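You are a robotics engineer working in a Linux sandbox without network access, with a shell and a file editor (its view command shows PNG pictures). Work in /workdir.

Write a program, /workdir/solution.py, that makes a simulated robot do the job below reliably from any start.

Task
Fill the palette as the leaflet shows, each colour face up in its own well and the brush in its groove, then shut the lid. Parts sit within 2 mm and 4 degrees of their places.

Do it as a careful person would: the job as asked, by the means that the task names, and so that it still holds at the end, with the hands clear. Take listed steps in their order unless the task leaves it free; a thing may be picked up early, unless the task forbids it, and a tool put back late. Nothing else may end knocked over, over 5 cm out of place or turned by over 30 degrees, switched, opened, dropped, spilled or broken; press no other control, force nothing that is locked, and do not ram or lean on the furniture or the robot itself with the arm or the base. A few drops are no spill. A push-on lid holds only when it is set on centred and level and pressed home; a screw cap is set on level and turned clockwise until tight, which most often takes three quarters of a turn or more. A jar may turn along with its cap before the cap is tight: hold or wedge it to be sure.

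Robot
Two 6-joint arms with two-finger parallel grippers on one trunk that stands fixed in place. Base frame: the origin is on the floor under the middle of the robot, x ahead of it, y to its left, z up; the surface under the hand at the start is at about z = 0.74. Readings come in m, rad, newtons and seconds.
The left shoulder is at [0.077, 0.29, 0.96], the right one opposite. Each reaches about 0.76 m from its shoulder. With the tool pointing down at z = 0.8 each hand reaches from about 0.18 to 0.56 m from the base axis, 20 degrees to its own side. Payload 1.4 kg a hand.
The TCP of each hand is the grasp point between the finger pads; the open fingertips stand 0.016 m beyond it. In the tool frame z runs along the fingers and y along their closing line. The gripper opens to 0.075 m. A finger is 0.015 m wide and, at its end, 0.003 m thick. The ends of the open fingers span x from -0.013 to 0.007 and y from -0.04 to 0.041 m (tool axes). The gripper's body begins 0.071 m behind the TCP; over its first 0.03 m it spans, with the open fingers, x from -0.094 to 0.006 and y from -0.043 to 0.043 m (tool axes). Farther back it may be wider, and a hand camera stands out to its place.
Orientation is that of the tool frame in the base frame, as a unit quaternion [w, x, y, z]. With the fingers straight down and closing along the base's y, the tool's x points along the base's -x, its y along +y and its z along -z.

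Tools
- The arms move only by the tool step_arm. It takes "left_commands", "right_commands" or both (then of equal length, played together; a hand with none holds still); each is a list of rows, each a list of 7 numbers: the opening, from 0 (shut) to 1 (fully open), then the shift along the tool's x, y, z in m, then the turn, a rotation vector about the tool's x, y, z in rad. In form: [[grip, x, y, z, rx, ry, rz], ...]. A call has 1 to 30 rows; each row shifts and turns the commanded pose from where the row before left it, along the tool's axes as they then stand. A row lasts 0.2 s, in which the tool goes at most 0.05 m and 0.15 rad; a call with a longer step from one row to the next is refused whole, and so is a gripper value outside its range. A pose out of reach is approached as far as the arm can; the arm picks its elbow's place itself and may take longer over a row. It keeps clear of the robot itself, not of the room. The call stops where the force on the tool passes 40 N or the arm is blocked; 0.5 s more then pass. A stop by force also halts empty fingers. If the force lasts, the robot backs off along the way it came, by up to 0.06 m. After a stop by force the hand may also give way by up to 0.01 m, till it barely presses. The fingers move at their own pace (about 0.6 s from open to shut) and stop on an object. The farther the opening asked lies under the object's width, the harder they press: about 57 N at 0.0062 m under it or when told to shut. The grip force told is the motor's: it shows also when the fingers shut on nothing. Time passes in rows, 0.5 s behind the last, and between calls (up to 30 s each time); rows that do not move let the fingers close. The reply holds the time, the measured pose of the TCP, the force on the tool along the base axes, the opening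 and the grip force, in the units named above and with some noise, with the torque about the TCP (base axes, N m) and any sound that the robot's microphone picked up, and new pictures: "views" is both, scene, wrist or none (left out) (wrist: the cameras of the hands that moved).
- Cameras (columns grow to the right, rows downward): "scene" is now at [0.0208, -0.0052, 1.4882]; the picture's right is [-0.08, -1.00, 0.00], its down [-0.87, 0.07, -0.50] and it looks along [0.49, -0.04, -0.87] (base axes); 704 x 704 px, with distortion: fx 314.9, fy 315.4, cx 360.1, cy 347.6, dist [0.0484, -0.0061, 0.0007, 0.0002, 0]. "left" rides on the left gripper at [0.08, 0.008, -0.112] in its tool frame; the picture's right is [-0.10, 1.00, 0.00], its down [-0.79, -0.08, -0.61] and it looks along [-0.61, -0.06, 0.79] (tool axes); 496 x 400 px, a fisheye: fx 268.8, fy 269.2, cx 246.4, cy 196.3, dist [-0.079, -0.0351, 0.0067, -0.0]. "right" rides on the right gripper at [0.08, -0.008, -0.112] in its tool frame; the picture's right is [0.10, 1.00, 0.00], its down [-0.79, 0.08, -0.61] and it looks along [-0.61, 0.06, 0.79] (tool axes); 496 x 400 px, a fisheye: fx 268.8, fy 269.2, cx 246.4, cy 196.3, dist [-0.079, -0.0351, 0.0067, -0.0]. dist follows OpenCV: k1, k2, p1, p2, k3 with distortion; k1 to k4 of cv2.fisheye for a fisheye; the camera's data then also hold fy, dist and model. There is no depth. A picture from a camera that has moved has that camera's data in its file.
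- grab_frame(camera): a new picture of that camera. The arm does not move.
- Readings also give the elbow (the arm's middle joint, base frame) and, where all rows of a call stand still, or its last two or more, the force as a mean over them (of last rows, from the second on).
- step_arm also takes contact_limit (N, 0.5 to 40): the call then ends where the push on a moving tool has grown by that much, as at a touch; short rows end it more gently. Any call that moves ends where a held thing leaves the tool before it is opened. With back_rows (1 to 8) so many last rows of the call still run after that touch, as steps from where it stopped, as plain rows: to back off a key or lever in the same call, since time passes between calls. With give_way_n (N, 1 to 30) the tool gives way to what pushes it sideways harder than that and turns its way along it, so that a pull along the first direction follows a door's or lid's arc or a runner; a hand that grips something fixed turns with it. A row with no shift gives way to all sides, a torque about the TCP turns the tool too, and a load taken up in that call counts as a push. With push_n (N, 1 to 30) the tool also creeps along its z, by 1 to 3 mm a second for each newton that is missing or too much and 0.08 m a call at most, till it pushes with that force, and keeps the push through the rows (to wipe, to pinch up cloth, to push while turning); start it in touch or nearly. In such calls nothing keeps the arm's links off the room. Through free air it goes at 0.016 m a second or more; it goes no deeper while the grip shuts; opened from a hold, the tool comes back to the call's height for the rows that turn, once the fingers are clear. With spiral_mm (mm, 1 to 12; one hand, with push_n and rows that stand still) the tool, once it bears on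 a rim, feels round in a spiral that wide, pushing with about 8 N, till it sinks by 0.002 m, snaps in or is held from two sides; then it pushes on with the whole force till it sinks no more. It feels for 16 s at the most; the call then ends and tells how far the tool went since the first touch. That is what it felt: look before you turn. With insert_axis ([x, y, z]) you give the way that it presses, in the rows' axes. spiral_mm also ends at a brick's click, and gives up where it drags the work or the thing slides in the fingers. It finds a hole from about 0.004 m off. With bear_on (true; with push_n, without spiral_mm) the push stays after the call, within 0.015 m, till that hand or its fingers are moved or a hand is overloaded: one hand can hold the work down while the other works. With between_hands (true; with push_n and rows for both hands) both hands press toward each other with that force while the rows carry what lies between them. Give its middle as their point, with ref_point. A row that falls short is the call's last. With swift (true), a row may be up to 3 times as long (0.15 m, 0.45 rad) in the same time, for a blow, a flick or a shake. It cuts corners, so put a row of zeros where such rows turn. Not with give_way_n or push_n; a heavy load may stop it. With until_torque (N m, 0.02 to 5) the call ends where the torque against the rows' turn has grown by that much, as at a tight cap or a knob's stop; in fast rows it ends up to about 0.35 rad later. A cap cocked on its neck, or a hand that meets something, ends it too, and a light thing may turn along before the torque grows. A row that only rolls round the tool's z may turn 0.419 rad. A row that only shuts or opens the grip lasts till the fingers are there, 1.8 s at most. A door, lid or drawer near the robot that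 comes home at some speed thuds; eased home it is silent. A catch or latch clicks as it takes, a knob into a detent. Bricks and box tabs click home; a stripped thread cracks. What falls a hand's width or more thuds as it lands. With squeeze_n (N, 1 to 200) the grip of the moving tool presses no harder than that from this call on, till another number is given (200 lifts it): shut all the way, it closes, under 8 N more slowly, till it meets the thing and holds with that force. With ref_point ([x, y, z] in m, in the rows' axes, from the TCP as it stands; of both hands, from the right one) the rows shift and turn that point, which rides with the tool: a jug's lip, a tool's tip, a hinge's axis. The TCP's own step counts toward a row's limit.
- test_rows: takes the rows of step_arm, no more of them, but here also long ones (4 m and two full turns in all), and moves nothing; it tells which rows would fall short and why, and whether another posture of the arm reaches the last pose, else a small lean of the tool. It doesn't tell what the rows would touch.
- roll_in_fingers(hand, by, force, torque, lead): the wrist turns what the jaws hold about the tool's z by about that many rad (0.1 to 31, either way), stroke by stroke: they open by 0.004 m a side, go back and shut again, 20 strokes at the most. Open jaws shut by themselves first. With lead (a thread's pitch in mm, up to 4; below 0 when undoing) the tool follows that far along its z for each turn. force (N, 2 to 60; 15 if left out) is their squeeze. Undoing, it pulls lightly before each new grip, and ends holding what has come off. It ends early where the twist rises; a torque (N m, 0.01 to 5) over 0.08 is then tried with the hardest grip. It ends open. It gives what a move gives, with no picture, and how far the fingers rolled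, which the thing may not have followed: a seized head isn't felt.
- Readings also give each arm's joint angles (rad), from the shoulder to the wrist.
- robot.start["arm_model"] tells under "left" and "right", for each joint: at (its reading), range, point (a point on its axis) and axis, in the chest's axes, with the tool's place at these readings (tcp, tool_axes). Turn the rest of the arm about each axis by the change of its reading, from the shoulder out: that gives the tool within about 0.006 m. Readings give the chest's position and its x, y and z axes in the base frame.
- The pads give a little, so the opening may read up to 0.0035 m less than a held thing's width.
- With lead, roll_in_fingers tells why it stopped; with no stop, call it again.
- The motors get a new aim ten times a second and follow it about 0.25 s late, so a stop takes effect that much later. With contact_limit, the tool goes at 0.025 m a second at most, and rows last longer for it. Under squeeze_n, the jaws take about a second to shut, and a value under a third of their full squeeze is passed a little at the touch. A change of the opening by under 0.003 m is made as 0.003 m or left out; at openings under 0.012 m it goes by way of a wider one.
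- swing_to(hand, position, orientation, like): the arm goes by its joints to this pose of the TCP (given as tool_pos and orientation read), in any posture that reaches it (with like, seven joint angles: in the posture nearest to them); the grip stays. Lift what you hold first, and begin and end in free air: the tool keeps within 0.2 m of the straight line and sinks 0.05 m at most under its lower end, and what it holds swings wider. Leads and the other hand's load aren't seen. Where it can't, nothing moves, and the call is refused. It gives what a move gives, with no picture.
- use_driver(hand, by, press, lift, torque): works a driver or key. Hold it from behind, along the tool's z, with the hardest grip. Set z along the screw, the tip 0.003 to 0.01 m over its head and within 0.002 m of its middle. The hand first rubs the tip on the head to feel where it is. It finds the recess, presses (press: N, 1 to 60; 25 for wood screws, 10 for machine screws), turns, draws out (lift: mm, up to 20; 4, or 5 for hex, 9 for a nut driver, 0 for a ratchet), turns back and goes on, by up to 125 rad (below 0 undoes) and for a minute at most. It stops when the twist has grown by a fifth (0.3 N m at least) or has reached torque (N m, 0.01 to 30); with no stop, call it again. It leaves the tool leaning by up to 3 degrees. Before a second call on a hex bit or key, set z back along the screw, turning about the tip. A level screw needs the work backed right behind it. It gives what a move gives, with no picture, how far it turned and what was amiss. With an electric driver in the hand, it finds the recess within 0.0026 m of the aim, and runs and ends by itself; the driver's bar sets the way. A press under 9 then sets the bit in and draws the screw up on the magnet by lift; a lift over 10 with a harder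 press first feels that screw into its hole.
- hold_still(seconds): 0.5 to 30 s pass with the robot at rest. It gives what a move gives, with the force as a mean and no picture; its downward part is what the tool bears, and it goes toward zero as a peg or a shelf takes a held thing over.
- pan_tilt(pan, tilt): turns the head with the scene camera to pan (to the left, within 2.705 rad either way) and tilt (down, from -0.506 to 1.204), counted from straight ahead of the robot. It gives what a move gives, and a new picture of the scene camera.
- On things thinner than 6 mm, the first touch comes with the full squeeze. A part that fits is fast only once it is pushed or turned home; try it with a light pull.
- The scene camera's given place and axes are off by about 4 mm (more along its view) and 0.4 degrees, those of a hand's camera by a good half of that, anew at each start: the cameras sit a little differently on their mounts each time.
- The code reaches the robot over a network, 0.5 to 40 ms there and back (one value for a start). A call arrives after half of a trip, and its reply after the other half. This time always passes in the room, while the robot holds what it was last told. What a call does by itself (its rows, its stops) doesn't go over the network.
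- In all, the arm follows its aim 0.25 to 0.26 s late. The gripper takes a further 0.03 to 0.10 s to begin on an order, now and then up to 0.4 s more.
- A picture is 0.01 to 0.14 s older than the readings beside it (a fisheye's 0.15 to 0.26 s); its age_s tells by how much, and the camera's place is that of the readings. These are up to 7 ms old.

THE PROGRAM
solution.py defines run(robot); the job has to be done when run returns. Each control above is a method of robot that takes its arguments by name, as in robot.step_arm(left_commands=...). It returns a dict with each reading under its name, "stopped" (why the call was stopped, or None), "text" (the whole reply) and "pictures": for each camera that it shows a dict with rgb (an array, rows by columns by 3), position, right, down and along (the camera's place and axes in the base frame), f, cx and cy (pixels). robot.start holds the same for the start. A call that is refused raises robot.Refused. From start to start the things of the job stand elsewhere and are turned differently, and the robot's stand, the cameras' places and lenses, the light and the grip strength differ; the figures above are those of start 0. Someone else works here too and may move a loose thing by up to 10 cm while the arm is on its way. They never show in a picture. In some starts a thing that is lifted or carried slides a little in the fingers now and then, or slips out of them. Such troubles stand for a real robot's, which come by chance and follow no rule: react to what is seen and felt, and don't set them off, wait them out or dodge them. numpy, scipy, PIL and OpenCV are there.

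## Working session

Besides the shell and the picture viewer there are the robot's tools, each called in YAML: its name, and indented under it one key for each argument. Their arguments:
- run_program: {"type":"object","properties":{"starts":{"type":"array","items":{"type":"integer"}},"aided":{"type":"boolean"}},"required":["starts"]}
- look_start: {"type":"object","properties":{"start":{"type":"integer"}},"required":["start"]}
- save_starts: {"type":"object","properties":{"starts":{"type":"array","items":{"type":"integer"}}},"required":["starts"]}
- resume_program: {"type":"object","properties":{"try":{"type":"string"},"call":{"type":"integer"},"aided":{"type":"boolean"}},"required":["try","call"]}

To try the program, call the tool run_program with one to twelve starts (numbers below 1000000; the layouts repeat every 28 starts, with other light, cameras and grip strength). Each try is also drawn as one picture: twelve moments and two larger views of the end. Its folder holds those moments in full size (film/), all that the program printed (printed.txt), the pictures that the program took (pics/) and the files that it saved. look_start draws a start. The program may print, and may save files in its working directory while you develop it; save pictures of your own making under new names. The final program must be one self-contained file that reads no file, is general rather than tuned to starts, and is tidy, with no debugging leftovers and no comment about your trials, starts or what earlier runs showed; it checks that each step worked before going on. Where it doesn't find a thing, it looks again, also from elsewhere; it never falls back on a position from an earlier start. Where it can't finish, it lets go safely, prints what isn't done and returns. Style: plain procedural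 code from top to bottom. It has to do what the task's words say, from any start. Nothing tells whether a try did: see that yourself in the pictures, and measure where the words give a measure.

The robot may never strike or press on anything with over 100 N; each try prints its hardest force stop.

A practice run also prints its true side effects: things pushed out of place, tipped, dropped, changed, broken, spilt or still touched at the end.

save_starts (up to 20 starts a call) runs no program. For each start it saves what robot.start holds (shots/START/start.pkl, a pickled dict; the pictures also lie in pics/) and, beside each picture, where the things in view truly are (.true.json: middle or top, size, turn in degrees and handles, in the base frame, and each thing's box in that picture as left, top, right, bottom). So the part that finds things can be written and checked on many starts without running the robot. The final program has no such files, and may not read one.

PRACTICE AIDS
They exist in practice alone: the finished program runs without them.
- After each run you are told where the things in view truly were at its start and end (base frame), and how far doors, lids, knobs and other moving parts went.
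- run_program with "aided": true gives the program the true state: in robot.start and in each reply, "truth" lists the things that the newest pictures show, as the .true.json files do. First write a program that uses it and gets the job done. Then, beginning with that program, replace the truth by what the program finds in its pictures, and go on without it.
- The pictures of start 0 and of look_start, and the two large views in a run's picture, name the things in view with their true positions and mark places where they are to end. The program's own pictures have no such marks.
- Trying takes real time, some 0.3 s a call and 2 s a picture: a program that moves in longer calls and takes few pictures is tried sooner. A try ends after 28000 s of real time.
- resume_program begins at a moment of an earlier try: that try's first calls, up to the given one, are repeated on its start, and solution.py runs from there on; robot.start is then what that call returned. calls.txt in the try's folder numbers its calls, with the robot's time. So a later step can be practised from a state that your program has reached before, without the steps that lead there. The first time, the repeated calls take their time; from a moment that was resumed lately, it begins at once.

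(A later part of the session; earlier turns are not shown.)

```bash
cd /workdir; cat src/c_plan.py src/d_move.py
```

```text
# ---------------------------------------------------------------- reach and room
# An aim is (x, y, z, yaw, lean, roll) of the fingertips. Yaw is the way from the hand's
# camera to the fingers, lean tips the fingers that way, roll tips them sideways.

def aim_poses(aims):
    aims = np.atleast_2d(aims)
    poses = np.tile(np.eye(4), (len(aims), 1, 1))
    poses[:, :3, :3] = Rotation.from_euler("ZYX", aims[:, 3:] * [1, -1, 1]).as_matrix() @ POINTING_DOWN
    poses[:, :3, 3] = aims[:, :3] - poses[:, :3, :3] @ TIP
    return poses


def aim_of(hand, pose):
    yaw, lean, roll = Rotation.from_matrix(pose[:3, :3] @ POINTING_DOWN).as_euler("ZYX")
    tip = carry(pose, TIP)
    return unwound(hand, np.r_[tip, yaw, -lean, roll])


def unwound(hand, aims):
    """The same aims with their yaw counted from the way in which the arm reaches out."""
    aims = np.array(aims, float)
    outward = np.arctan2(aims[..., 1] - hand.shoulder[1], aims[..., 0] - hand.shoulder[0])
    aims[..., 3] = outward + wrap(aims[..., 3] - outward)
    return aims


def spare_reach(hand, poses):
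    """How far each pose lies within the arm's limits, in m; a radian counts as 0.1 m."""
    axes = poses[:, :3, :3]
    wrist = poses[:, :3, 3] + axes @ WRIST - hand.shoulder
    outward = unit(wrist * [1, 1, 0])
    sideways = np.einsum("ni,nij->nj", np.cross(UP, outward), axes)
    pitch = np.arctan2((outward * axes[:, :, 2]).sum(1), -axes[:, 2, 2])
    radial = np.hypot(wrist[:, 0], wrist[:, 1]) - SHOULDER_OFFSET - WRIST_LINK * np.sin(pitch)
    height = wrist[:, 2] + WRIST_LINK * np.cos(pitch)
    span = np.hypot(radial, height)
    bend = np.arccos(np.clip((span ** 2 + FOREARM ** 2 - UPPER_ARM ** 2) / (2 * span * FOREARM), -1, 1))
    wrist_bend = np.arctan2(height, radial) - bend - pitch + np.pi / 2
    wrist_turn = abs(np.arctan2(sideways[:, 0], sideways[:, 1]))
    corners = np.vstack([box_points([0.097], [-0.024, 0.024], [-0.095, -0.13]),
                         box_points([-0.094, 0.008], [-0.046, 0.046], [-0.101])])
    x, _, z = (axes @ corners.T + poses[:, :3, 3:]).transpose(1, 0, 2)
    off_trunk = 2 * np.maximum(x - TRUNK_FRONT, z - TRUNK_TOP).min(1)
    return np.min([UPPER_ARM + FOREARM - span, span - 0.14, 0.1 * (WRIST_BEND_LIMIT - wrist_bend),
                   0.1 * (WRIST_TURN_LIMIT - wrist_turn), off_trunk], 0)


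def hull_points(opening):
    """Points all over the gripper, its camera and the wrist, in the tool frame."""
    fingers = [finger_points(opening, side, np.arange(0, 0.081, 0.016)) for side in (-1, 1)]
    body = box_points(np.linspace(-0.094, 0.008, 6), np.linspace(-0.046, 0.046, 5), [-0.068, -0.085, -0.101])
    camera = box_points([0.062, 0.097], [-0.024, 0, 0.024], [-0.095, -0.13])
    stalk = box_points([0.0, 0.02, 0.04], [-0.012, 0.012], [-0.11, -0.14])
    motor = np.vstack([outline(ROUND, (0.033, 0.033), 0.025)[0] + [WRIST[0], 0, z]
                       for z in np.arange(-0.12, -0.23, -0.025)])
    return np.vstack([*fingers, body, camera, stalk, motor])


def lid_frame(angle):
    """The lid in the case's frame: x along the hinge, y away from it, z out of its inner face."""
    return frame((0, HINGE_Y, 0), turn([np.pi - angle, 0, 0]))


def lid_room(case, poses, points):
    """For each pose of the tool, the gap between these points of it and the lid."""
    middle = case.pose @ lid_frame(case.lid) @ frame((0, LID_LENGTH / 2, -LID_THICKNESS / 2))
    relative = (inverse(middle) @ poses).astype(np.float32)
    inside = relative[:, :3, :3] @ np.float32(points.T) + relative[:, :3, 3:]
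    half = np.float32([CASE_HALF[0], LID_LENGTH / 2, LID_THICKNESS / 2])[:, None]
    return np.sqrt(np.square(np.maximum(abs(inside) - half, 0)).sum(1).min(1))


def lean_cost(lean):
    return (lean / 0.45) ** 2 + (lean / 0.65) ** 8


def awkwardness(hand, case, poses, opening):
    """A cost for working in each pose; infinite out of reach or too near the lid."""
    spare = np.minimum(spare_reach(hand, poses), spare_reach(hand, shifted(poses, 0.02 * UP)))
    room = lid_room(case, poses, hull_points(opening))
    lean = np.arccos(np.clip(-poses[:, 2, 2], -1, 1))
    cost = lean_cost(lean) + (np.maximum(0.036 - spare, 0) / 0.012) ** 2
    cost += (np.maximum(0.035 - room, 0) / 0.013) ** 2 + (np.maximum(0.011 - room, 0) / 0.003) ** 2
    # Leaning brings the camera low, so it should then hang toward the robot, over bare table.
    cost += np.maximum(lean - 0.4, 0) * 8 * poses[:, 1, 0] ** 2
    return np.where((spare > 0.002) & (room > 0.001) & (lean < MOST_LEAN), cost, np.inf)


def grasp_of(shape, grip_turn, lean):
    """A way to hold a part: the tool's pose in the part's frame, and the part's width between the jaws."""
    return SimpleNamespace(tool=aim_poses([0, 0, -shape.bite, grip_turn, lean, 0])[0],
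                           turn=grip_turn, lean=lean, width=2 * shape.half[0 if grip_turn else 1])


def between_jaws(grasp, tool):
    """The nearest pose of the tool in the held part's frame that the shut jaws allow."""
    forward, left, _ = turn(UP * grasp.turn).T
    tip = carry(tool, TIP)
    return aim_poses([*(tip - left * (left @ tip)), grasp.turn, np.arctan2(forward @ tool[:3, 2], -tool[2, 2]), 0])[0]


def best_taking(job, hand, part, grasp):
    """How best to take the part, as (cost, its turned pose). Ways like failed ones cost more."""
    turned = np.array([part.pose @ flat_frame(0, 0, 0, angle) for angle in part.shape.turns])
    tools = turned @ grasp.tool
    costs = awkwardness(hand, job.case, tools, grasp.width + 0.012)
    costs += 30 * clutter(job.scene, part, tools, grasp.width)
    sight = np.linspace(hand.mount[:3, 3], TIP, 20)
    costs += 400 * np.maximum(0.02 - lid_room(job.case, shifted(tools, 0.02 * UP), sight), 0)
    for failed in part.failed:
        apart = Rotation.from_matrix(failed[:3, :3].T @ tools[:, :3, :3]).magnitude()
        costs += (1.5 + 0.4 * costs) * np.exp(-(apart / 0.35) ** 2)
    return costs.min(), turned[costs.argmin()]


def laid_on_rim(part, angle, offset=(0, 0, 0)):
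    """The part's pose in the case's frame when it lies level with its well's rim."""
    return shifted(flat_frame(*part.well, part.shape.height, angle), offset)


def best_entry(hand, case, part, grasp, favoured=None):
    """How best to bring the part to its well, as (cost, the angle by which it is turned there)."""
    angles = part.shape.turns
    tools = np.array([case.pose @ laid_on_rim(part, angle) @ grasp.tool for angle in angles])
    costs = np.mean([awkwardness(hand, case, tools @ frame((0, aside, 0)), grasp.width + 0.005)
                     for aside in (-ASIDE, ASIDE)], 0)
    best = np.argmin(costs - (angles == favoured))
    return costs[best], angles[best]


def plan_push(hand, case, part, way, short):
    """How the shut fingertips push a part that is so short of its well along way.

    Gives the cost, and the pose in the case's frame at which they would touch the seated part.
    """
    askew, leans, rolls = box_points(np.radians(np.arange(0, 360, 15)), np.radians(np.arange(0, 46, 5)), [0]).T
    poses = aim_poses(np.c_[np.zeros((len(askew), 3)), np.arctan2(way[1], way[0]) + askew, leans, rolls])
    ends = box_points(np.linspace(TIP_BACK, TIP_FRONT, 8), [-0.0025, 0.0025], TIP[2] - np.array([0, 0.002, 0.004]))
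    for pose in poses:
        points = carry(pose, ends)
        points = points[points[:, 2] < points[:, 2].min() + 0.005]
        leading = points[points @ way > (points @ way).max() - 0.001].mean(0)
        pose[:3, 3] += np.r_[part.well - way[:2] * part.shape.half - leading[:2], PUSH_HEIGHT - points[:, 2].min()]
    costs = np.mean([awkwardness(hand, case, case.pose @ shifted(poses, -back * way), 0)
                     for back in (0, short + 0.004)], 0)
    # A finger's flat side pushes best, its edge less well and its corner worst.
    costs += np.cos(askew) ** 2 + 1.5 * np.sin(2 * askew) ** 2
    return costs.min(), poses[costs.argmin()]


def hardest_step(job, shift):
    """The cost of the hardest well that is left to fill, or of the lid, with the case so shifted."""
    case = SimpleNamespace(pose=shifted(job.case.pose, shift), lid=job.case.lid)
    wells = [min(best_entry(hand, case, part, grasp_of(part.shape, grip_turn, lean))[0] + lean_cost(lean)
                 for hand in job.hands for grip_turn in part.shape.grip_turns
                 for lean in np.radians(np.arange(0, 46, 5)))
             for part in job.parts if not part.placed]
    return max(*wells, 1.6 * best_lid_push(job, case)[0])


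def plan_case_pull(job, hand):
    """Where to pinch a wall beside an empty well, as (cost, pose in the case's frame)."""
    wells = np.array([part.well for part in job.parts if part.shape is ROUND and not part.placed])
    walls = [(np.array([x, -0.0535]), np.array([0, 1]), 1.0) for x in (-0.05, 0, 0.05)]
    walls += [((a + b) / 2, b - a, 0.0) for a in wells for b in wells if 0 < np.linalg.norm(b - a) < 0.045]
    poses = aim_poses([[*middle, -0.003, np.arctan2(across[1], across[0]) + yaw, lean, 0] for middle, across, _ in walls
                       for yaw in (-np.pi / 2, np.pi / 2) for lean in np.radians([0, 10, 20, 30])])
    costs = np.repeat([cost for *_, cost in walls], 8)
    for shift in (np.zeros(3), CASE_PULL):
        case = SimpleNamespace(pose=shifted(job.case.pose, shift), lid=job.case.lid)
        costs = costs + awkwardness(hand, case, case.pose @ poses, WALL_OPENING)
    costs += (((job.case.pose @ poses)[:, 1, 3] - job.case.pose[1, 3]) / 0.04) ** 2
    return costs.min(), poses[costs.argmin()]


def plan_front_view(hand, part):
    """Where the tool's camera sees the brush aslant from the case's front, as (cost, pose)."""
    seat = hand.case.pose @ seat_of(part)
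    aims = np.array([[*carry(seat, place), yaw_of(seat) + yaw, lean, 0]
                     for place in box_points(np.arange(-0.09, 0.1, 0.03), np.arange(-0.13, 0, 0.03), [0.04])
                     for yaw in np.radians(np.arange(0, 181, 15)) for lean in np.radians([0, 12, 24, 36])])
    poses = aim_poses(aims)
    eyes = carry(inverse(seat), (poses @ hand.mount)[:, :3, 3])
    costs = awkwardness(hand, hand.case, poses, hand.opening) + (np.linalg.norm(eyes, axis=1) / 0.1) ** 2
    costs += ((np.arctan2(-eyes[:, 1], eyes[:, 2]) - 0.87) / 0.1) ** 2
    wanted = carry(seat, box_points(np.linspace(-0.05, 0.05, 5), [-0.012, 0.008, 0.04], [0]))
    on_tool = (wanted - poses[:, None, :3, 3]) @ poses[:, :3, :3]
    pixels = project(hand.view, carry(hand.view.tool, on_tool.reshape(-1, 3)))
    costs += 30 * (1 - sample(hand.view.free, pixels.reshape(len(poses), -1, 2)).mean(1))
    return costs.min(), poses[costs.argmin()]


def ways_to_hold(job, part):
    """All pairs of hand and grasp, and what it costs each of them to bring the part into its well."""
    ways = [(hand, grasp_of(part.shape, grip_turn, lean)) for hand in job.hands
            for grip_turn in part.shape.grip_turns for lean in np.radians(np.arange(-5, 46, 5))]
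    return ways, np.array([best_entry(hand, hand.case, part, grasp)[0] for hand, grasp in ways])


def plan_transfer(job, part):
    """Choose hand and grasp, as (hand, grasp, whether the part is first set down again)."""
    ways, entering = ways_to_hold(job, part)
    taking = np.array([best_taking(job, hand, part, grasp)[0] for hand, grasp in ways])
    afresh = np.min(entering + [lean_cost(grasp.lean) for _, grasp in ways])
    stop_over = taking.min() + STOP_OVER_COST * (1 + 2 * part.set_downs) + afresh < np.min(taking + entering)
    costs = taking if stop_over else taking + entering
    job.dev_costs = np.round([np.min(taking + entering), taking.min(), entering.min()], 1)  #DEV
    return (*ways[costs.argmin()], stop_over) if np.isfinite(costs.min()) else None


def plan_set_down(job, hand):
    """The tool's pose for leaving the held part where it can then be taken in the best way."""
    part = hand.held
    ways, entering = ways_to_hold(job, part)
    taker, grasp = ways[np.argmin(entering + [lean_cost(grasp.lean) for _, grasp in ways])]
    spots, spot_costs = free_spots(job.scene, job.case, part)
    turned = np.array([flat_frame(*spot, TABLE_Z + part.shape.height, angle)
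                       for spot in spots for angle in ROUND.turns])
    leaving = awkwardness(hand, job.case, turned @ hand.grasp.tool, hand.grasp.width + 0.005)
    taking = awkwardness(taker, job.case, turned @ grasp.tool, grasp.width + 0.012).reshape(len(spots), -1)
    taking = np.min([np.roll(taking, round(angle / ROUND.turns[1]), 1) for angle in part.shape.turns], 0)
    costs = leaving + (np.minimum(taking, 50) + spot_costs[:, None]).ravel()
    say("spot cost", costs.min().round(1), leaving[costs.argmin()].round(1), taking.ravel()[costs.argmin()].round(1), taker.name)  #DEV
    return turned[costs.argmin()] @ hand.grasp.tool


def stand_off(hand, case, pose, opening, rise):
    """A pose so far above this one, and aside if the lid or the arm's reach calls for it."""
    steps = np.arange(-0.04, 0.041, 0.01)
    shifts = box_points(steps, steps, [rise])
    poses = np.array([shifted(pose, shift) for shift in shifts])
    lack = np.maximum(0.034 - lid_room(case, poses, hull_points(opening)), 0)
    lack += 2 * np.maximum(0.014 - spare_reach(hand, poses), 0)
    return poses[np.argmin(lack + 0.2 * np.linalg.norm(shifts[:, :2], axis=1))]


def aims_between(start, goal, pace):
    count = int(np.linalg.norm((goal - start) * AIM_SCALE) / pace) + 1
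    return np.linspace(start, goal, count + 1)[1:]


def find_route(hand, case, start, goal, points):
    """Aims that lead from start to goal within reach and clear of the lid, or None.

    A held part is carried low where that can be done, lest it fall far.
    """
    def margins(aims):
        poses = aim_poses(aims)
        return np.c_[lid_room(case, poses, points), spare_reach(hand, poses)]

    def passable(a, b):
        aims = aims_between(a, b, 0.012)
        wanted = np.array([0.035, 0.012])
        for end, margin in zip((start, goal), at_ends):
            away = np.linalg.norm((aims - end) * AIM_SCALE, axis=1)[:, None]
            wanted = np.minimum(wanted, margin - 0.003 + away * [0.15, 0.03])
        return (margins(aims) >= wanted).all()

    at_ends = margins([start, goal])
    ways = box_points([-0.09, -0.04, 0, 0.04], [-0.08, -0.04, 0, 0.04, 0.08], [0])
    vias = [end + np.r_[way, 0, 0, 0] for end in (start, goal) for way in ways]
    for x, y, share in box_points([0.21, 0.27, 0.35], np.linspace(-0.36, 0.36, 9), [0, 0.5, 1]):
        vias.append(np.r_[x, y, (start + share * (goal - start))[2:]])
    vias = np.vstack([vias, np.array(vias) * [1, 1, 0, 1, 1, 1] + [0, 0, OVER_THE_LID, 0, 0, 0]])
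    nodes = np.vstack([start, goal, vias[(margins(vias) > [0.03, 0.008]).all(1)]])
    lengths = np.linalg.norm((nodes[:, None] - nodes) * AIM_SCALE, axis=2) + 0.02
    if hand.held:
        lengths += 0.5 * (np.maximum.outer(nodes[:, 2], nodes[:, 2]) >= OVER_THE_LID)
    passed = set()
    while True:
        toward_goal = dijkstra(lengths, indices=1, return_predecessors=True)[1]
        if toward_goal[0] < 0:
            return None
        path = [0]
        while path[-1] != 1:
            path.append(toward_goal[path[-1]])
        for leg in zip(path, path[1:]):
            if leg not in passed and not passable(*nodes[list(leg)]):
                lengths[leg] = lengths[leg[::-1]] = np.inf
                break
            passed.add(leg)
        else:
            return nodes[path]


def plan_lid_push(hand, case, along, depth):
    """Aims by which the shut fingers lead the lid down from behind, as (cost, aims).

    They bear on it so far along the hinge, and so deep within its free edge.
    """
    points = np.vstack([hull_points(0), *(finger_points(0, side, np.arange(0, 0.08, 0.004)) for side in (-1, 1))])
    gaps, leans, _ = box_points(np.arange(0.002, 0.06, 0.003), np.radians(np.arange(0, 61, 5)), [0]).T
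    total, path = 0.0, []
    for angle in np.linspace(case.lid, 0, 13):
        lid = SimpleNamespace(pose=case.pose, lid=angle)
        tips = carry(case.pose @ lid_frame(angle), np.c_[0 * gaps + along, 0 * gaps + LID_LENGTH - depth,
                                                         -LID_THICKNESS - gaps])
        outward = np.arctan2(*(tips - hand.shoulder).T[1::-1])
        aims = np.c_[tips, outward, leans, 0 * leans]
        poses = aim_poses(aims)
        spare = np.minimum(spare_reach(hand, poses), spare_reach(hand, shifted(poses, 0.03 * UP)))
        costs = gaps / 0.03 + leans ** 2 + (np.maximum(0.035 - spare, 0) / 0.015) ** 2
        too_low = (leans > MOST_LEAN) & (tips[:, 2] < TABLE_Z + 0.07)
        costs[(lid_room(lid, poses, points) < 0.0005) | (spare < 0) | too_low] = np.inf
        total += costs.min()
        path.append(aims[costs.argmin()])
    return total, np.array(path)


def best_lid_push(job, case, depth):
    """The best way to lead the lid down, as (cost, aims, hand)."""
    plans = []
    for hand in job.hands:
        for along in (-0.085, -0.045, 0, 0.045, 0.085):
            cost, aims = plan_lid_push(hand, case, along, depth)
            plans.append((cost + 10 * abs(along), aims, hand))
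    return min(plans, key=lambda plan: plan[0])
# ---------------------------------------------------------------- moving

def read_hand(hand, reply):
    w, x, y, z = reply[hand.name + "_orientation"]
    hand.reading = frame(reply[hand.name + "_tool_pos"], Rotation.from_quat([x, y, z, w]).as_matrix())
    hand.opening = reply[hand.name + "_opening"]
    hand.force = np.array(reply[hand.name + "_ft_force"])  #DEV


def new_hand(start, name, side):
    hand = SimpleNamespace(name=name, side=side, white=np.ones(3, np.float32),
                           shoulder=np.add(start["chest position"], [0.06, 0.3 * side, 0]),
                           grip=FULL_OPENING, sag=np.zeros(3), held=None, grasp=None, view=None, case=None, heard="")
    read_hand(hand, start)
    hand.command = hand.reading
    hand.mount = inverse(hand.reading) @ given_camera(start["pictures"][name])
    hand.given_mount = hand.mount; hand.dev_range = 0  #DEV
    return hand


def between(start, goal, pace):
    """Poses from start to goal, no farther apart than pace or than a row may turn."""
    step = inverse(start) @ goal
    spin = Rotation.from_matrix(step[:3, :3]).as_rotvec()
    count = int(max(np.linalg.norm(step[:3, 3]) / pace, np.linalg.norm(spin) / 0.14)) + 1
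    return [start @ frame(step[:3, 3] * i / count, turn(spin * i / count)) for i in range(1, count + 1)]


def move(job, hand, poses=(), grip=None, pace=0.03, rest=0, look=False, **options):
    """Lead the tool through these poses; gives the reason if it was stopped on the way."""
    hand.grip = hand.grip if grip is None else min(grip, FULL_OPENING)
    steps = []
    for goal in poses:
        for pose in between(hand.command, goal, pace):
            step = inverse(hand.command) @ pose
            # The robot reads four decimals, so the command is tracked with the same rounding.
            steps.append(np.r_[step[:3, 3], Rotation.from_matrix(step[:3, :3]).as_rotvec()].round(4))
            hand.command = hand.command @ frame(steps[-1][:3], turn(steps[-1][3:]))
    steps += [np.zeros(6)] * max(rest, 2 * look, not steps)
    rows = [[hand.grip / FULL_OPENING, *step.tolist()] for step in steps]
    stopped = None
    while rows and not stopped:
        batch, rows = rows[:30], rows[30:]
        views = {"views": "wrist"} if look and not rows else {}
        try:
            reply = job.robot.step_arm(**{hand.name + "_commands": batch}, **views, **options)
        except job.robot.Refused:
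            reply, stopped = {}, "refused"
            break
        read_hand(hand, reply)
        stopped = reply["stopped"] or ("out of reach" if "out of reach" in reply["text"] else None)
        hand.heard += " ".join(line for line in reply["text"].splitlines() if line.startswith("heard"))
        dev_call(hand, reply, options)  #DEV
    if stopped:
        hand.command = hand.reading
    if look:
        pictures = reply.get("pictures") or job.robot.grab_frame(camera=hand.name)["pictures"]
        hand.view = hand_view(hand, pictures[hand.name])
        dev_view(hand)  #DEV
    return stopped


def travel(job, hand, case, goal, watch=False, **options):
    """Go to the pose goal round the lid; tells whether the tool got there.

    With watch, the hand looks at the case on the last stretch, and stops if it has been moved.
    """
    points = hull_points(max(hand.opening, options.get("grip", 0)))
    if hand.held:
        points = np.vstack([points, carry(inverse(hand.grasp.tool), body_points(hand.held.shape))])
    route = find_route(hand, case, aim_of(hand, hand.command), aim_of(hand, goal), points)
    if route is None:
        say("NO ROUTE", aim_of(hand, hand.command).round(3), aim_of(hand, goal).round(3))  #DEV
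        return False
    dev_note("route", route=route)  #DEV
    pace = 0.022 if hand.held else 0.032
    aims = np.vstack([aims_between(a, b, pace) for a, b in zip(route, route[1:])])
    halts = [len(aims) - rows for rows in (6, 4, 2) if watch and len(aims) > rows + 1]
    *watched, last = np.split(aim_poses(aims), halts)
    for leg in watched:
        if move(job, hand, leg, pace=0.04, **{**options, "look": True}) or case_has_moved(job, hand):
            return False
    stopped = move(job, hand, last, pace=0.04, **options)
    hand.sag = hand.sag + strain_of(hand)
    return not stopped


def settle(job, hand, goal, slack, tries=10, in_air=False):
    """Bring the tool's reading within slack (sideways, up or down) of goal.

    The joints stick and then jump, so the command is nudged until they come to rest well.
    In free air this also shows how far the arm sags. Gives the reason if the arm was stopped.
    """
    position = hand.command[:3, 3] + 0.7 * (goal[:3, 3] - hand.reading[:3, 3])
    twist = Rotation.from_matrix(goal[:3, :3] @ hand.reading[:3, :3].T).as_rotvec()
    axes = turn(twist * (np.linalg.norm(twist) > 0.012)) @ hand.command[:3, :3]
    position += (hand.command[:3, :3] - axes) @ TIP - (hand.reading[:3, :3] - goal[:3, :3]) @ TIP * 0.7
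    strains = []
    SETTLE.append(0)  #DEV
    for _ in range(tries):
        stopped = move(job, hand, [frame(position, axes)], pace=0.01)
        strains.append(strain_of(hand))
        SETTLE[-1] += 1  #DEV
        if stopped or np.linalg.norm(strains[-1]) > 0.02:
            say("SETTLE STOP", stopped, strains[-1].round(3))  #DEV
            return stopped or "blocked"
        miss = carry(goal, TIP) - carry(hand.reading, TIP)
        if np.hypot(*miss[:2]) < slack[0] and abs(miss[2]) < slack[1]:
            break
        position = position + np.clip(0.6 * miss, -0.003, 0.003)
    if in_air:
        hand.sag = hand.sag + np.mean(strains, 0)
    return None


def strain_of(hand):
    """How far the command lies from where the soft arm has got to, beyond its sag in free air."""
    return hand.command[:3, 3] - hand.reading[:3, 3] - hand.sag


def relax(job, hand, share=0.5):
    """Take some strain out of the joints, so that they do not jump at the next touch."""
    move(job, hand, [shifted(hand.command, -share * strain_of(hand))])


def touch_down(job, hand, shift, deepest, stalls=1):
    """Shift the tool, then lower it in small steps; tells whether something stopped it lightly."""
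    if move(job, hand, [shifted(hand.command, shift)], pace=0.004):
        return False
    stalled = 0
    for _ in range(int(deepest / 0.003)):
        height = carry(hand.reading, TIP)[2]
        if move(job, hand, [shifted(hand.command, -0.003 * UP)], pace=0.002):
            return False
        sunk = height - carry(hand.reading, TIP)[2]
        if sunk > 0.002:
            hand.sag = hand.sag + strain_of(hand) * UP
        stalled = stalled + 1 if sunk < 0.0007 and strain_of(hand)[2] < -0.0035 else 0
        if stalled == stalls or strain_of(hand)[2] < -0.014:
            return True
    return False


def lowest_tip(hand, normal):
    """The point of the fingertips that lies farthest against normal."""
    tips = carry(hand.reading, box_points([0.0, TIP_FRONT], [-hand.opening / 2, hand.opening / 2], [TIP[2]]))
    return tips[np.argmin(tips @ normal)]


def sweep(job, hand, end, way):
    """Move the fingertips just over the case's face along way, up to end or till they are held back.

    The joints stick and jump, so they go in small steps, and slowly while their height is wrong.
    """
    case = hand.case.pose
    axes, goal = case[:3, :3], carry(end, TIP)
    hand.dev_seq = []  #DEV
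    for _ in range(24):
        off = carry(inverse(case) @ hand.reading, TIP) - goal
        off[2] = carry(inverse(case), lowest_tip(hand, axes[:, 2]))[2] - PUSH_HEIGHT
        pull = strain_of(hand) @ axes
        hand.dev_seq.append("(%.1f %.1f %.1f|%.0f %.0f %.0f)" % (*np.array([off, pull]).dot(np.c_[way, np.cross(UP, way), UP]).ravel() * 1000,))  #DEV
        if off @ way > 0 or (off + pull) @ way > 0.007:
            break
        step = np.clip(pull - 0.7 * off, -0.007, 0.007) - pull
        step += ((0.002 if abs(off[2]) < 0.0018 else 0.0006) - step @ way) * way
        if move(job, hand, [shifted(hand.command, axes @ step)]):
            break
    move(job, hand, [shifted(hand.command, -(0.004 + strain_of(hand) @ axes @ way) * axes @ way)])


def back_off(job, hand, case, **options):
    """Rise from the work to carrying height: first straight up, then where there is most room."""
    move(job, hand, [shifted(hand.command, 0.015 * UP - strain_of(hand))], pace=0.008)
    move(job, hand, [stand_off(hand, case, hand.command, hand.opening, CARRY_HEIGHT - 0.015)], pace=0.008, **options)


def park(job, hand):
    """Put the hand high and aside, out of the head camera's way."""
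    now = aim_of(hand, hand.command)
    aim = np.array([0.25, 0.45 * hand.side, 0.93, 0.5 * hand.side, 0, 0])
    if np.linalg.norm((aim - now) * AIM_SCALE) < 0.01:
        return
    if now[2] > OVER_THE_LID and not job.case:
        move(job, hand, aim_poses(aims_between(now, aim, 0.03)))
    elif job.case and not travel(job, hand, job.case, aim_poses(aim)[0]):
        move(job, hand, [stand_off(hand, job.case, hand.command, hand.opening, 0.01)], pace=0.008)
        travel(job, hand, job.case, aim_poses(aim)[0])
```

```bash
cd /workdir; cat src/e_look.py src/z_dev.py
```

```text
# ---------------------------------------------------------------- looking

def find_case_from_head(job):
    """The case's pose in the head camera's newest picture, or None."""
    searches = [((0.45, 0, TABLE_Z + CASE_HEIGHT), (0.25, 0.4), np.radians(np.arange(0, 360, 5)))]
    if job.case:
        searches.insert(0, (job.case.pose[:3, 3], (0.012, 0.012), [yaw_of(job.case.pose)]))
    for search in searches:
        score, pose = spot_case(job.scene, job.parts, *search)
        say("head case %.2f" % score) if score < 0.75 else None  #DEV
        if score > (0.55 if search is searches[-1] else job.case_score - 0.1):
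            job.case_score = score
            pose = fit_case(job.scene, job.parts, pose, (3, 2, 1.5))[0]
            return flat_frame(*pose[:2, 3], TABLE_Z + CASE_HEIGHT, yaw_of(pose))
    return None


def doubt_of(job, case, part, missed=()):
    """How much a match for the part is doubted at each place.

    Parts that are in must not be taken for it, nor the case's blank corners for the cream pan,
    and a place is doubted more for each close look that has missed the part there.
    """
    decoys = [(*other.well, 0.014) for other in job.parts if other.placed]
    decoys += [(x, -0.041, 0.018) for x in (-0.094, 0.094) if part.name == "cream"]
    places = [(*carry(case.pose, [x, y, 0])[:2], radius, 1.0) for x, y, radius in decoys]
    places += [(*pose[:2, 3], 0.025, 0.1) for pose in missed]
    return lambda x, y: sum(weight * (np.hypot(x - a, y - b) < radius) for a, b, radius, weight in places)


def well_is_empty(job, part):
    """Whether the head camera's newest picture shows the dark floor of the part's well."""
    line = np.outer(np.linspace(-0.5, 0.5, 9), [part.shape.well[0], 0, 0])
    colours = sample(job.scene.rgb, project(job.scene, carry(job.case.pose @ seat_of(part), line))[None])
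    return np.median(colours.max(-1)) < (0.35 + max(part.colour)) / 2


def find_part_from_head(job, part):
    """The part's pose in the head camera's newest picture, or None."""
    level, doubt = TABLE_Z + part.shape.lying, doubt_of(job, job.case, part, part.missed)
    if part.loose and not well_is_empty(job, part):
        seat = job.case.pose @ seat_of(part)
        score, pose = spot_part(job.scene, part, seat[:3, 3], (0.015, 0.015), ALL_YAWS, doubt)
        say("head at well", part.name, "%.2f" % score)  #DEV
        return pose if score > 0.5 else seat
    score, pose = spot_part(job.scene, part, (0.43, 0, level), (0.25, 0.6), ALL_YAWS, doubt)
    if part.pose is not None:
        near_score, near_pose = spot_part(job.scene, part, (*part.pose[:2, 3], level), (0.03, 0.03), ALL_YAWS, doubt)
        if near_score + 0.25 > score:
            score, pose = near_score + 0.1, near_pose
    say("head", part.name, "%.2f" % score, None if pose is None else pose[:2, 3].round(3))  #DEV
    return pose if score > 0.35 else None


def find_part_from_hands(job, part):
    """The part's pose as the hand cameras show it from several places over the table, or None."""
    best_score, best = 0.45, None
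    for hand in job.hands:
        for x, y, yaw, lean in ((0.33, 0.42, 0.3, 0.1), (0.45, 0.38, 0.0, 0.5), (0.47, 0.16, -0.3, 0.5),
                                (0.44, 0.02, -0.6, 0.5), (0.3, 0.1, -0.6, 0.1)):
            lookout = aim_poses([x, y * hand.side, OVER_THE_LID, yaw * hand.side, lean, 0])[0]
            if travel(job, hand, job.case, lookout, grip=FULL_OPENING, look=True):
                see_case(job, hand, search=True)
                below = (max(x, 0.38), y * hand.side, TABLE_Z + part.shape.lying)
                doubt = doubt_of(job, hand.case, part, part.missed)
                score, pose = spot_part(hand.view, part, below, (0.17, 0.17), ALL_YAWS, doubt)
                say("search", hand.name, "%.2f" % score, None if pose is None else pose[:2, 3].round(3))  #DEV
                if score > best_score and track_part(hand, part, pose, loose_slack(part.shape), 0.65) is not None:
                    best_score, best = score, pose
            else: say("search: not reached", hand.name, x, y)  #DEV
        hand.case = job.case
        park(job, hand)
    return best


def note_case(job, pose):
    """Take it that the case stands at pose, for both hands too."""
    job.case = SimpleNamespace(pose=pose, lid=LID_OPEN)
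    for hand in job.hands:
        hand.case = job.case


def note_place(job, part, pose):
    """Take it that the part lies at pose, if that is given; tells whether it is."""
    if pose is None:
        return False
    if part.failed and not close_to(pose, part.pose, 0.02, np.inf):
        part.failed = []
    part.pose = pose
    part.loose = (abs(carry(inverse(job.case.pose), pose[:3, 3])[:2]) < CASE_HALF).all()
    return True


def survey(job, part=None):
    """Park the hands and find the case, and the part if one is named, with the head camera."""
    for hand in job.hands:
        park(job, hand)
    for pan, tilt in ((0.0, 1.0), (0.35, 0.9), (-0.35, 0.9), (0.0, 1.2)):
        job.scene = head_view(job.robot.pan_tilt(pan=pan, tilt=tilt)["pictures"]["scene"])
        dev_scene(job.scene)  #DEV
        pose = find_case_from_head(job)
        if pose is None:
            continue
        if not job.case or not close_to(pose, job.case.pose, 0.008, 0.06):
            say("case at", pose[:2, 3].round(3), np.degrees(yaw_of(pose)).round())  #DEV
            note_case(job, pose)
        if part is None or note_place(job, part, find_part_from_head(job, part)):
            return True
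    return False


def close_to(pose, other, distance, angle, period=2 * np.pi):
    return (np.linalg.norm(pose[:2, 3] - other[:2, 3]) < distance
            and abs(wrap(yaw_of(pose) - yaw_of(other), period)) < angle)


def calibrate(job, hand):
    """Measure the hand camera's white and its true place on the gripper.

    The brightest of several pictures shows the dark fingers against a light ground.
    """
    brightest = 0
    for index, (y, yaw) in enumerate(((0.05, -0.6), (0.25, -0.9), (0.12, 0.1), (0.36, 0.6), (-0.03, -1.1))):
        pose = aim_poses([0.29, y * hand.side, 0.9, yaw * hand.side, 0.05, 0])[0]
        if not travel(job, hand, job.case, pose, grip=FULL_OPENING, look=True):
            continue
        if np.isscalar(brightest):
            hand.white = table_white(hand.view).astype(np.float32)
        view = hand_view(hand, hand.view.picture)
        view.rgb = brightest = np.maximum(brightest, view.rgb)
        mount, share = fit_mount(view)
        say("mount", hand.name, six(inverse(hand.given_mount) @ mount), "%.2f" % share)  #DEV
        if share > 0.6:
            hand.mount = mount
        if share > 0.8 and index >= 2:
            break
    park(job, hand)


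def on_ray(view, seen, point, normal=None):
    """The pose slid along the camera's ray into a plane through point.

    A pan's bearing is seen much better than its distance. Without a normal the distance is kept.
    """
    eye = view.camera[:3, 3]
    ray = seen[:3, 3] - eye
    normal = ray if normal is None else normal
    return frame(eye + ray * ((point - eye) @ normal) / (ray @ normal), seen[:3, :3])


def track_part(hand, part, guess, slack, least=0.55):
    """The part's pose in the hand's newest picture, where it is near guess; else None."""
    fits = [fit_part(hand.view, part, guess, NARROW, slack),
            fit_part(hand.view, part, guess, NARROW, slack, by_colour=False),
            fit_part(hand.view, part, guess, WIDE, slack)]
    dev_pick = np.argmax([share - doubt for (_, share), doubt in zip(fits, (0, 0.15, 0.1))])  #DEV
    pose, share = fits[np.argmax([share - doubt for (_, share), doubt in zip(fits, (0, 0.15, 0.1))])]
    dev_note("part", pose=pose, name=part.name, share=share)  #DEV
    say("FIT", part.name, dev_pick, np.round([s for _, s in fits], 2)) if share < 0.7 or dev_pick else None  #DEV
    return pose if share > least else None


def see_part(job, hand, part, guess):
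    """Search the hand's newest picture for the part; gives its pose, turned like guess, or None."""
    yaws = yaw_of(guess) + np.radians(np.arange(-20, 21, 5))
    score, pose = spot_part(hand.view, part, guess[:3, 3], (0.045, 0.045), yaws, doubt_of(job, hand.case, part))
    say("spot", part.name, "%.2f" % score)  #DEV
    if score < 0.35:
        return None
    if part.shape is ROUND:
        pose = flat_frame(*pose[:3, 3], yaw_of(guess))
    return track_part(hand, part, pose, loose_slack(part.shape))


def see_held(hand):
    """Check that the part is still in the jaws, and see in the newest picture how it sits there."""
    part, grasp, view = hand.held, hand.grasp, hand.view
    if hand.opening < grasp.width - 0.004:
        return False
    grasp.tool = between_jaws(grasp, grasp.tool)
    before = view.tool @ inverse(grasp.tool)
    seen = track_part(hand, part, before, held_slack(part, grasp))
    if seen is not None:
        hand.dev_range = (np.linalg.norm(seen[:3, 3] - view.camera[:3, 3]) - np.linalg.norm(before[:3, 3] - view.camera[:3, 3])) * 1000  #DEV
        grasp.tool = between_jaws(grasp, inverse(on_ray(view, seen, before[:3, 3])) @ view.tool)
    return seen is not None or part.name == "cream"  # In the gripper's shadow its outline may not show.


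def free_of_held(hand):
    """What of the hand's newest picture is hidden neither by the gripper nor by the part that it holds."""
    view, free = hand.view, hand.view.free.copy()
    if hand.held:
        blank_out(free, view, carry(view.tool @ inverse(hand.grasp.tool), body_points(hand.held.shape)), 2)
    return free


def see_case(job, hand, search=False):
    """Bring the hand's idea of the case's pose up to date from its newest picture."""
    view, pose, free = hand.view, hand.case.pose, free_of_held(hand)
    if search:
        yaws = yaw_of(pose) + np.radians(np.arange(-8, 9, 4))
        score, pose = spot_case(view, job.parts, pose[:3, 3], (0.07, 0.07), yaws, free)
        say("spot case %.2f" % score) if score < 0.7 else None  #DEV
        if score < 0.45:
            return False
    pose, share = fit_case(view, job.parts, pose, WIDE if search else NARROW, free)
    if share < 0.93:
        pose, share = max((pose, share), fit_case(view, job.parts, pose, WIDE, free), key=lambda fit: fit[1])
    dev_note("case", pose=pose, share=share, placed=[p.name for p in job.parts if p.placed])  #DEV
    hand.dev_share = share  #DEV
    found_again = search and close_to(pose, hand.case.pose, 0.006, 0.05)
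    if share < (0.55 if found_again else 0.67):
        say("case share %.2f" % share)  #DEV
        return not search and see_case(job, hand, search=True)
    hand.case = SimpleNamespace(pose=pose, lid=hand.case.lid)
    return True


def case_has_moved(job, hand):
    """Whether the hand's newest picture clearly shows the case at a new place, which is then noted."""
    def spot(distance, degrees):
        yaws = yaw_of(job.case.pose) + np.radians(np.arange(-degrees, degrees + 1, 6))
        return spot_case(hand.view, job.parts, job.case.pose[:3, 3], (distance, distance), yaws, free_of_held(hand))

    score, pose = spot(0.13, 30)
    moved = score > max(0.5, spot(0.03, 12)[0] + 0.2)
    say("watch %.2f %.2f" % (score, spot(0.03, 12)[0]), *(["MOVED", pose[:2, 3].round(3), np.degrees(yaw_of(pose)).round()] if moved else []))  #DEV
    if moved:
        note_case(job, pose)
    return moved


def case_is_near(job, hand):
    """Whether the hand's newest picture shows the case about where the head camera last saw it."""
    if see_case(job, hand, search=True) and close_to(hand.case.pose, job.case.pose, 0.04, 0.2):
        return True
    case_has_moved(job, hand)
    return False


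def pose_on_case(hand, part, seen, sunk=True):
    """The pose of a pan that lies on the case: on its face, tipped into a well or, if it may be, sunk in one."""
    case = hand.case.pose

    def at_height(height):
        return on_ray(hand.view, seen, carry(case, height * UP), case[:3, 2])

    low = inverse(case) @ at_height(part.shape.seated)
    if tilt_of(low) < LEVEL:
        in_a_well = min(np.linalg.norm(low[:2, 3] - well) for _, well, _ in LEAFLET.values()) < CENTRED
        return at_height(part.shape.seated if sunk and in_a_well else part.shape.height)
    low_edge = -(outline(part.shape, part.shape.half)[0] @ low[2, :3]).min()
    return at_height(min(part.shape.seated + low_edge, part.shape.height))


def pan_off_seat(hand, part):
    """The pan's pose relative to its seat as the hand's newest picture shows it, or None."""
    seat = hand.case.pose @ seat_of(part)
    fits = [fit_part(hand.view, part, seat, reaches, loose_slack(part.shape, 0.2))
            for reaches in (NARROW[1:], NARROW, WIDE)]
    seen, share = max(fits, key=lambda fit: fit[1])
    dev_note("part", pose=seen, name=part.name, share=share)  #DEV
    free = inverse(seat) @ seen
    off = inverse(seat) @ on_ray(hand.view, seen, seat[:3, 3], seat[:3, 2])
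    say("seated?", part.name, "%.2f" % share, six(free), "pinned", (off[:2, 3] * 1000).round(2), dev_truth(part))  #DEV
    if share < 0.7:
        return None
    if tilt_of(off) < LEVEL and np.hypot(*off[:2, 3]) < CENTRED and free[2, 3] < 0.004:
        return off
    return inverse(seat) @ pose_on_case(hand, part, seen, sunk=False)


def brush_off_seat(job, part):
    """The brush's pose relative to its seat, or None.

    It is seen from the front, where an end that rests on the rim stands out as if turned.
    """
    _, pose, hand = min(((*plan_front_view(hand, part), hand) for hand in job.hands), key=lambda plan: plan[0])
    park(job, *(other for other in job.hands if other is not hand))
    if not (travel(job, hand, hand.case, pose, look=True) and case_is_near(job, hand)):
        return None
    view, seat = hand.view, hand.case.pose @ seat_of(part)

    def back_and_ends(pose):
        back, _, *ends = part_edges(view, part, pose, view.free)
        return [back, *ends]

    seen, share = fit_pose(view, seat, back_and_ends, WIDE, (0.02, 0.02, 1e-5, 1e-4, 1e-4, 0.3))
    dev_note("part", pose=seen, name=part.name, share=share)  #DEV
    say("seated? brush %.2f" % share, six(inverse(seat) @ seen), "eye", (carry(inverse(seat), view.camera[:3, 3]) * 1000).round(), "%.2f" % hand.dev_share, dev_truth(part))  #DEV
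    return inverse(seat) @ seen if share > 0.7 else None


def is_seated(part, off):
    if part.shape is BRUSH:
        handle = np.outer([-1, 1], [part.shape.face[0], 0, 0])
        return abs(carry(off, handle) - handle)[:, :2].max() < 0.003
    return tilt_of(off) < LEVEL and np.hypot(*off[:2, 3]) < CENTRED and off[2, 3] < 0.001


def way_to_seat(part, off):
    """Along which way in the case's frame the part is best pushed, and how short it is of its seat."""
    way = unit((off[:3, 2] if tilt_of(off) > LEVEL else -off[:3, 3]) * [1, 1, 0])
    if part.shape is not ROUND:
        axis = 0 if part.shape is BRUSH else abs(way).argmax()
        way = np.eye(3)[axis] * np.copysign(1, way[axis])
    return way, max(-off[:3, 3] @ way, ASIDE)


def check_seat(job, hand, part):
    """See whether a part that lies on the case sits in its well; gives its pose relative to its seat, or None.

    A pan is judged by the hand's newest picture.
    """
    if part.shape is BRUSH:
        off = brush_off_seat(job, part)
    else:
        off = pan_off_seat(hand, part) if see_case(job, hand) else None
    if off is not None and is_seated(part, off):
        part.placed, part.loose = True, False
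    return off
import pickle, time, os  #DEV
DEVLOG = []  #DEV
def dev_call(hand, reply, options):  #DEV
    DEVLOG.append(dict(kind="call", hand=hand.name, t=reply["time_s"], cmd=hand.command, read=hand.reading, F=hand.force, op=hand.opening, stopped=reply["stopped"], options=options, text=reply["text"], truth=reply.get("truth")))  #DEV
    if reply["stopped"] or "heard" in reply["text"] or "sound" in reply["text"]: say("   !", reply["time_s"], hand.name, reply["stopped"], [l for l in reply["text"].split("\n") if "sound" in l or "heard" in l])  #DEV
DEVN = [0]  #DEV
def dev_view(hand):  #DEV
    DEVN[0] += 1  #DEV
    p = dict(hand.view.picture); p["rgb"] = cv2.imencode(".png", p["rgb"])[1]  #DEV
    DEVLOG.append(dict(kind="view", n=DEVN[0], hand=hand.name, picture=p, op=hand.opening, mount=hand.mount, given_mount=hand.given_mount, reading=hand.reading, white=hand.white))  #DEV
def dev_note(kind, **k):  #DEV
    DEVLOG.append(dict(kind=kind, n=DEVN[0], **k))  #DEV
def dev_save():  #DEV
    pickle.dump(DEVLOG, open("log.pkl", "wb"))  #DEV
def six(pose):  #DEV
    return "[%.2f %.2f %.2f | %.1f %.1f %.1f]" % (*pose[:3, 3] * 1000, *np.degrees(Rotation.from_matrix(pose[:3, :3]).as_rotvec()))  #DEV
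def say(*a):  #DEV
    with open("dev.txt", "a") as f: print("#%d" % DEVN[0], *a, file=f)  #DEV
SETTLE = []  #DEV
def dev_scene(view):  #DEV
    DEVN[0] += 1  #DEV
    p = dict(view.picture); p["rgb"] = cv2.imencode(".png", p["rgb"])[1]  #DEV
    DEVLOG.append(dict(kind="view", n=DEVN[0], hand="scene", picture=p))  #DEV
def dev_truth(part):  #DEV
    t = [e["truth"] for e in DEVLOG if e["kind"] == "call"][-1]  #DEV
    if not t: return ""  #DEV
    t = t["things"] if isinstance(t, dict) else t  #DEV
    c = [x for x in t if x["name"] == "palette case"]  #DEV
    if not c: return "?"  #DEV
    C = flat_frame(*c[0]["centre"][:2], 0.751, np.radians(c[0]["yaw"]))  #DEV
    o = [(carry(inverse(C @ flat_frame(*part.well, 0)), x["centre"]) * 1000, x.get("tilt")) for x in t if x["name"].endswith((" pan", "d brush"))]  #DEV
    d, tilt = min(o, key=lambda x: np.linalg.norm(x[0]))  #DEV
    return "TRUTH %s tilt %s" % (d.round(0), tilt)  #DEV
_run = run  #DEV
def run(robot):  #DEV
    try: _run(robot)  #DEV
    finally: dev_save()  #DEV
```

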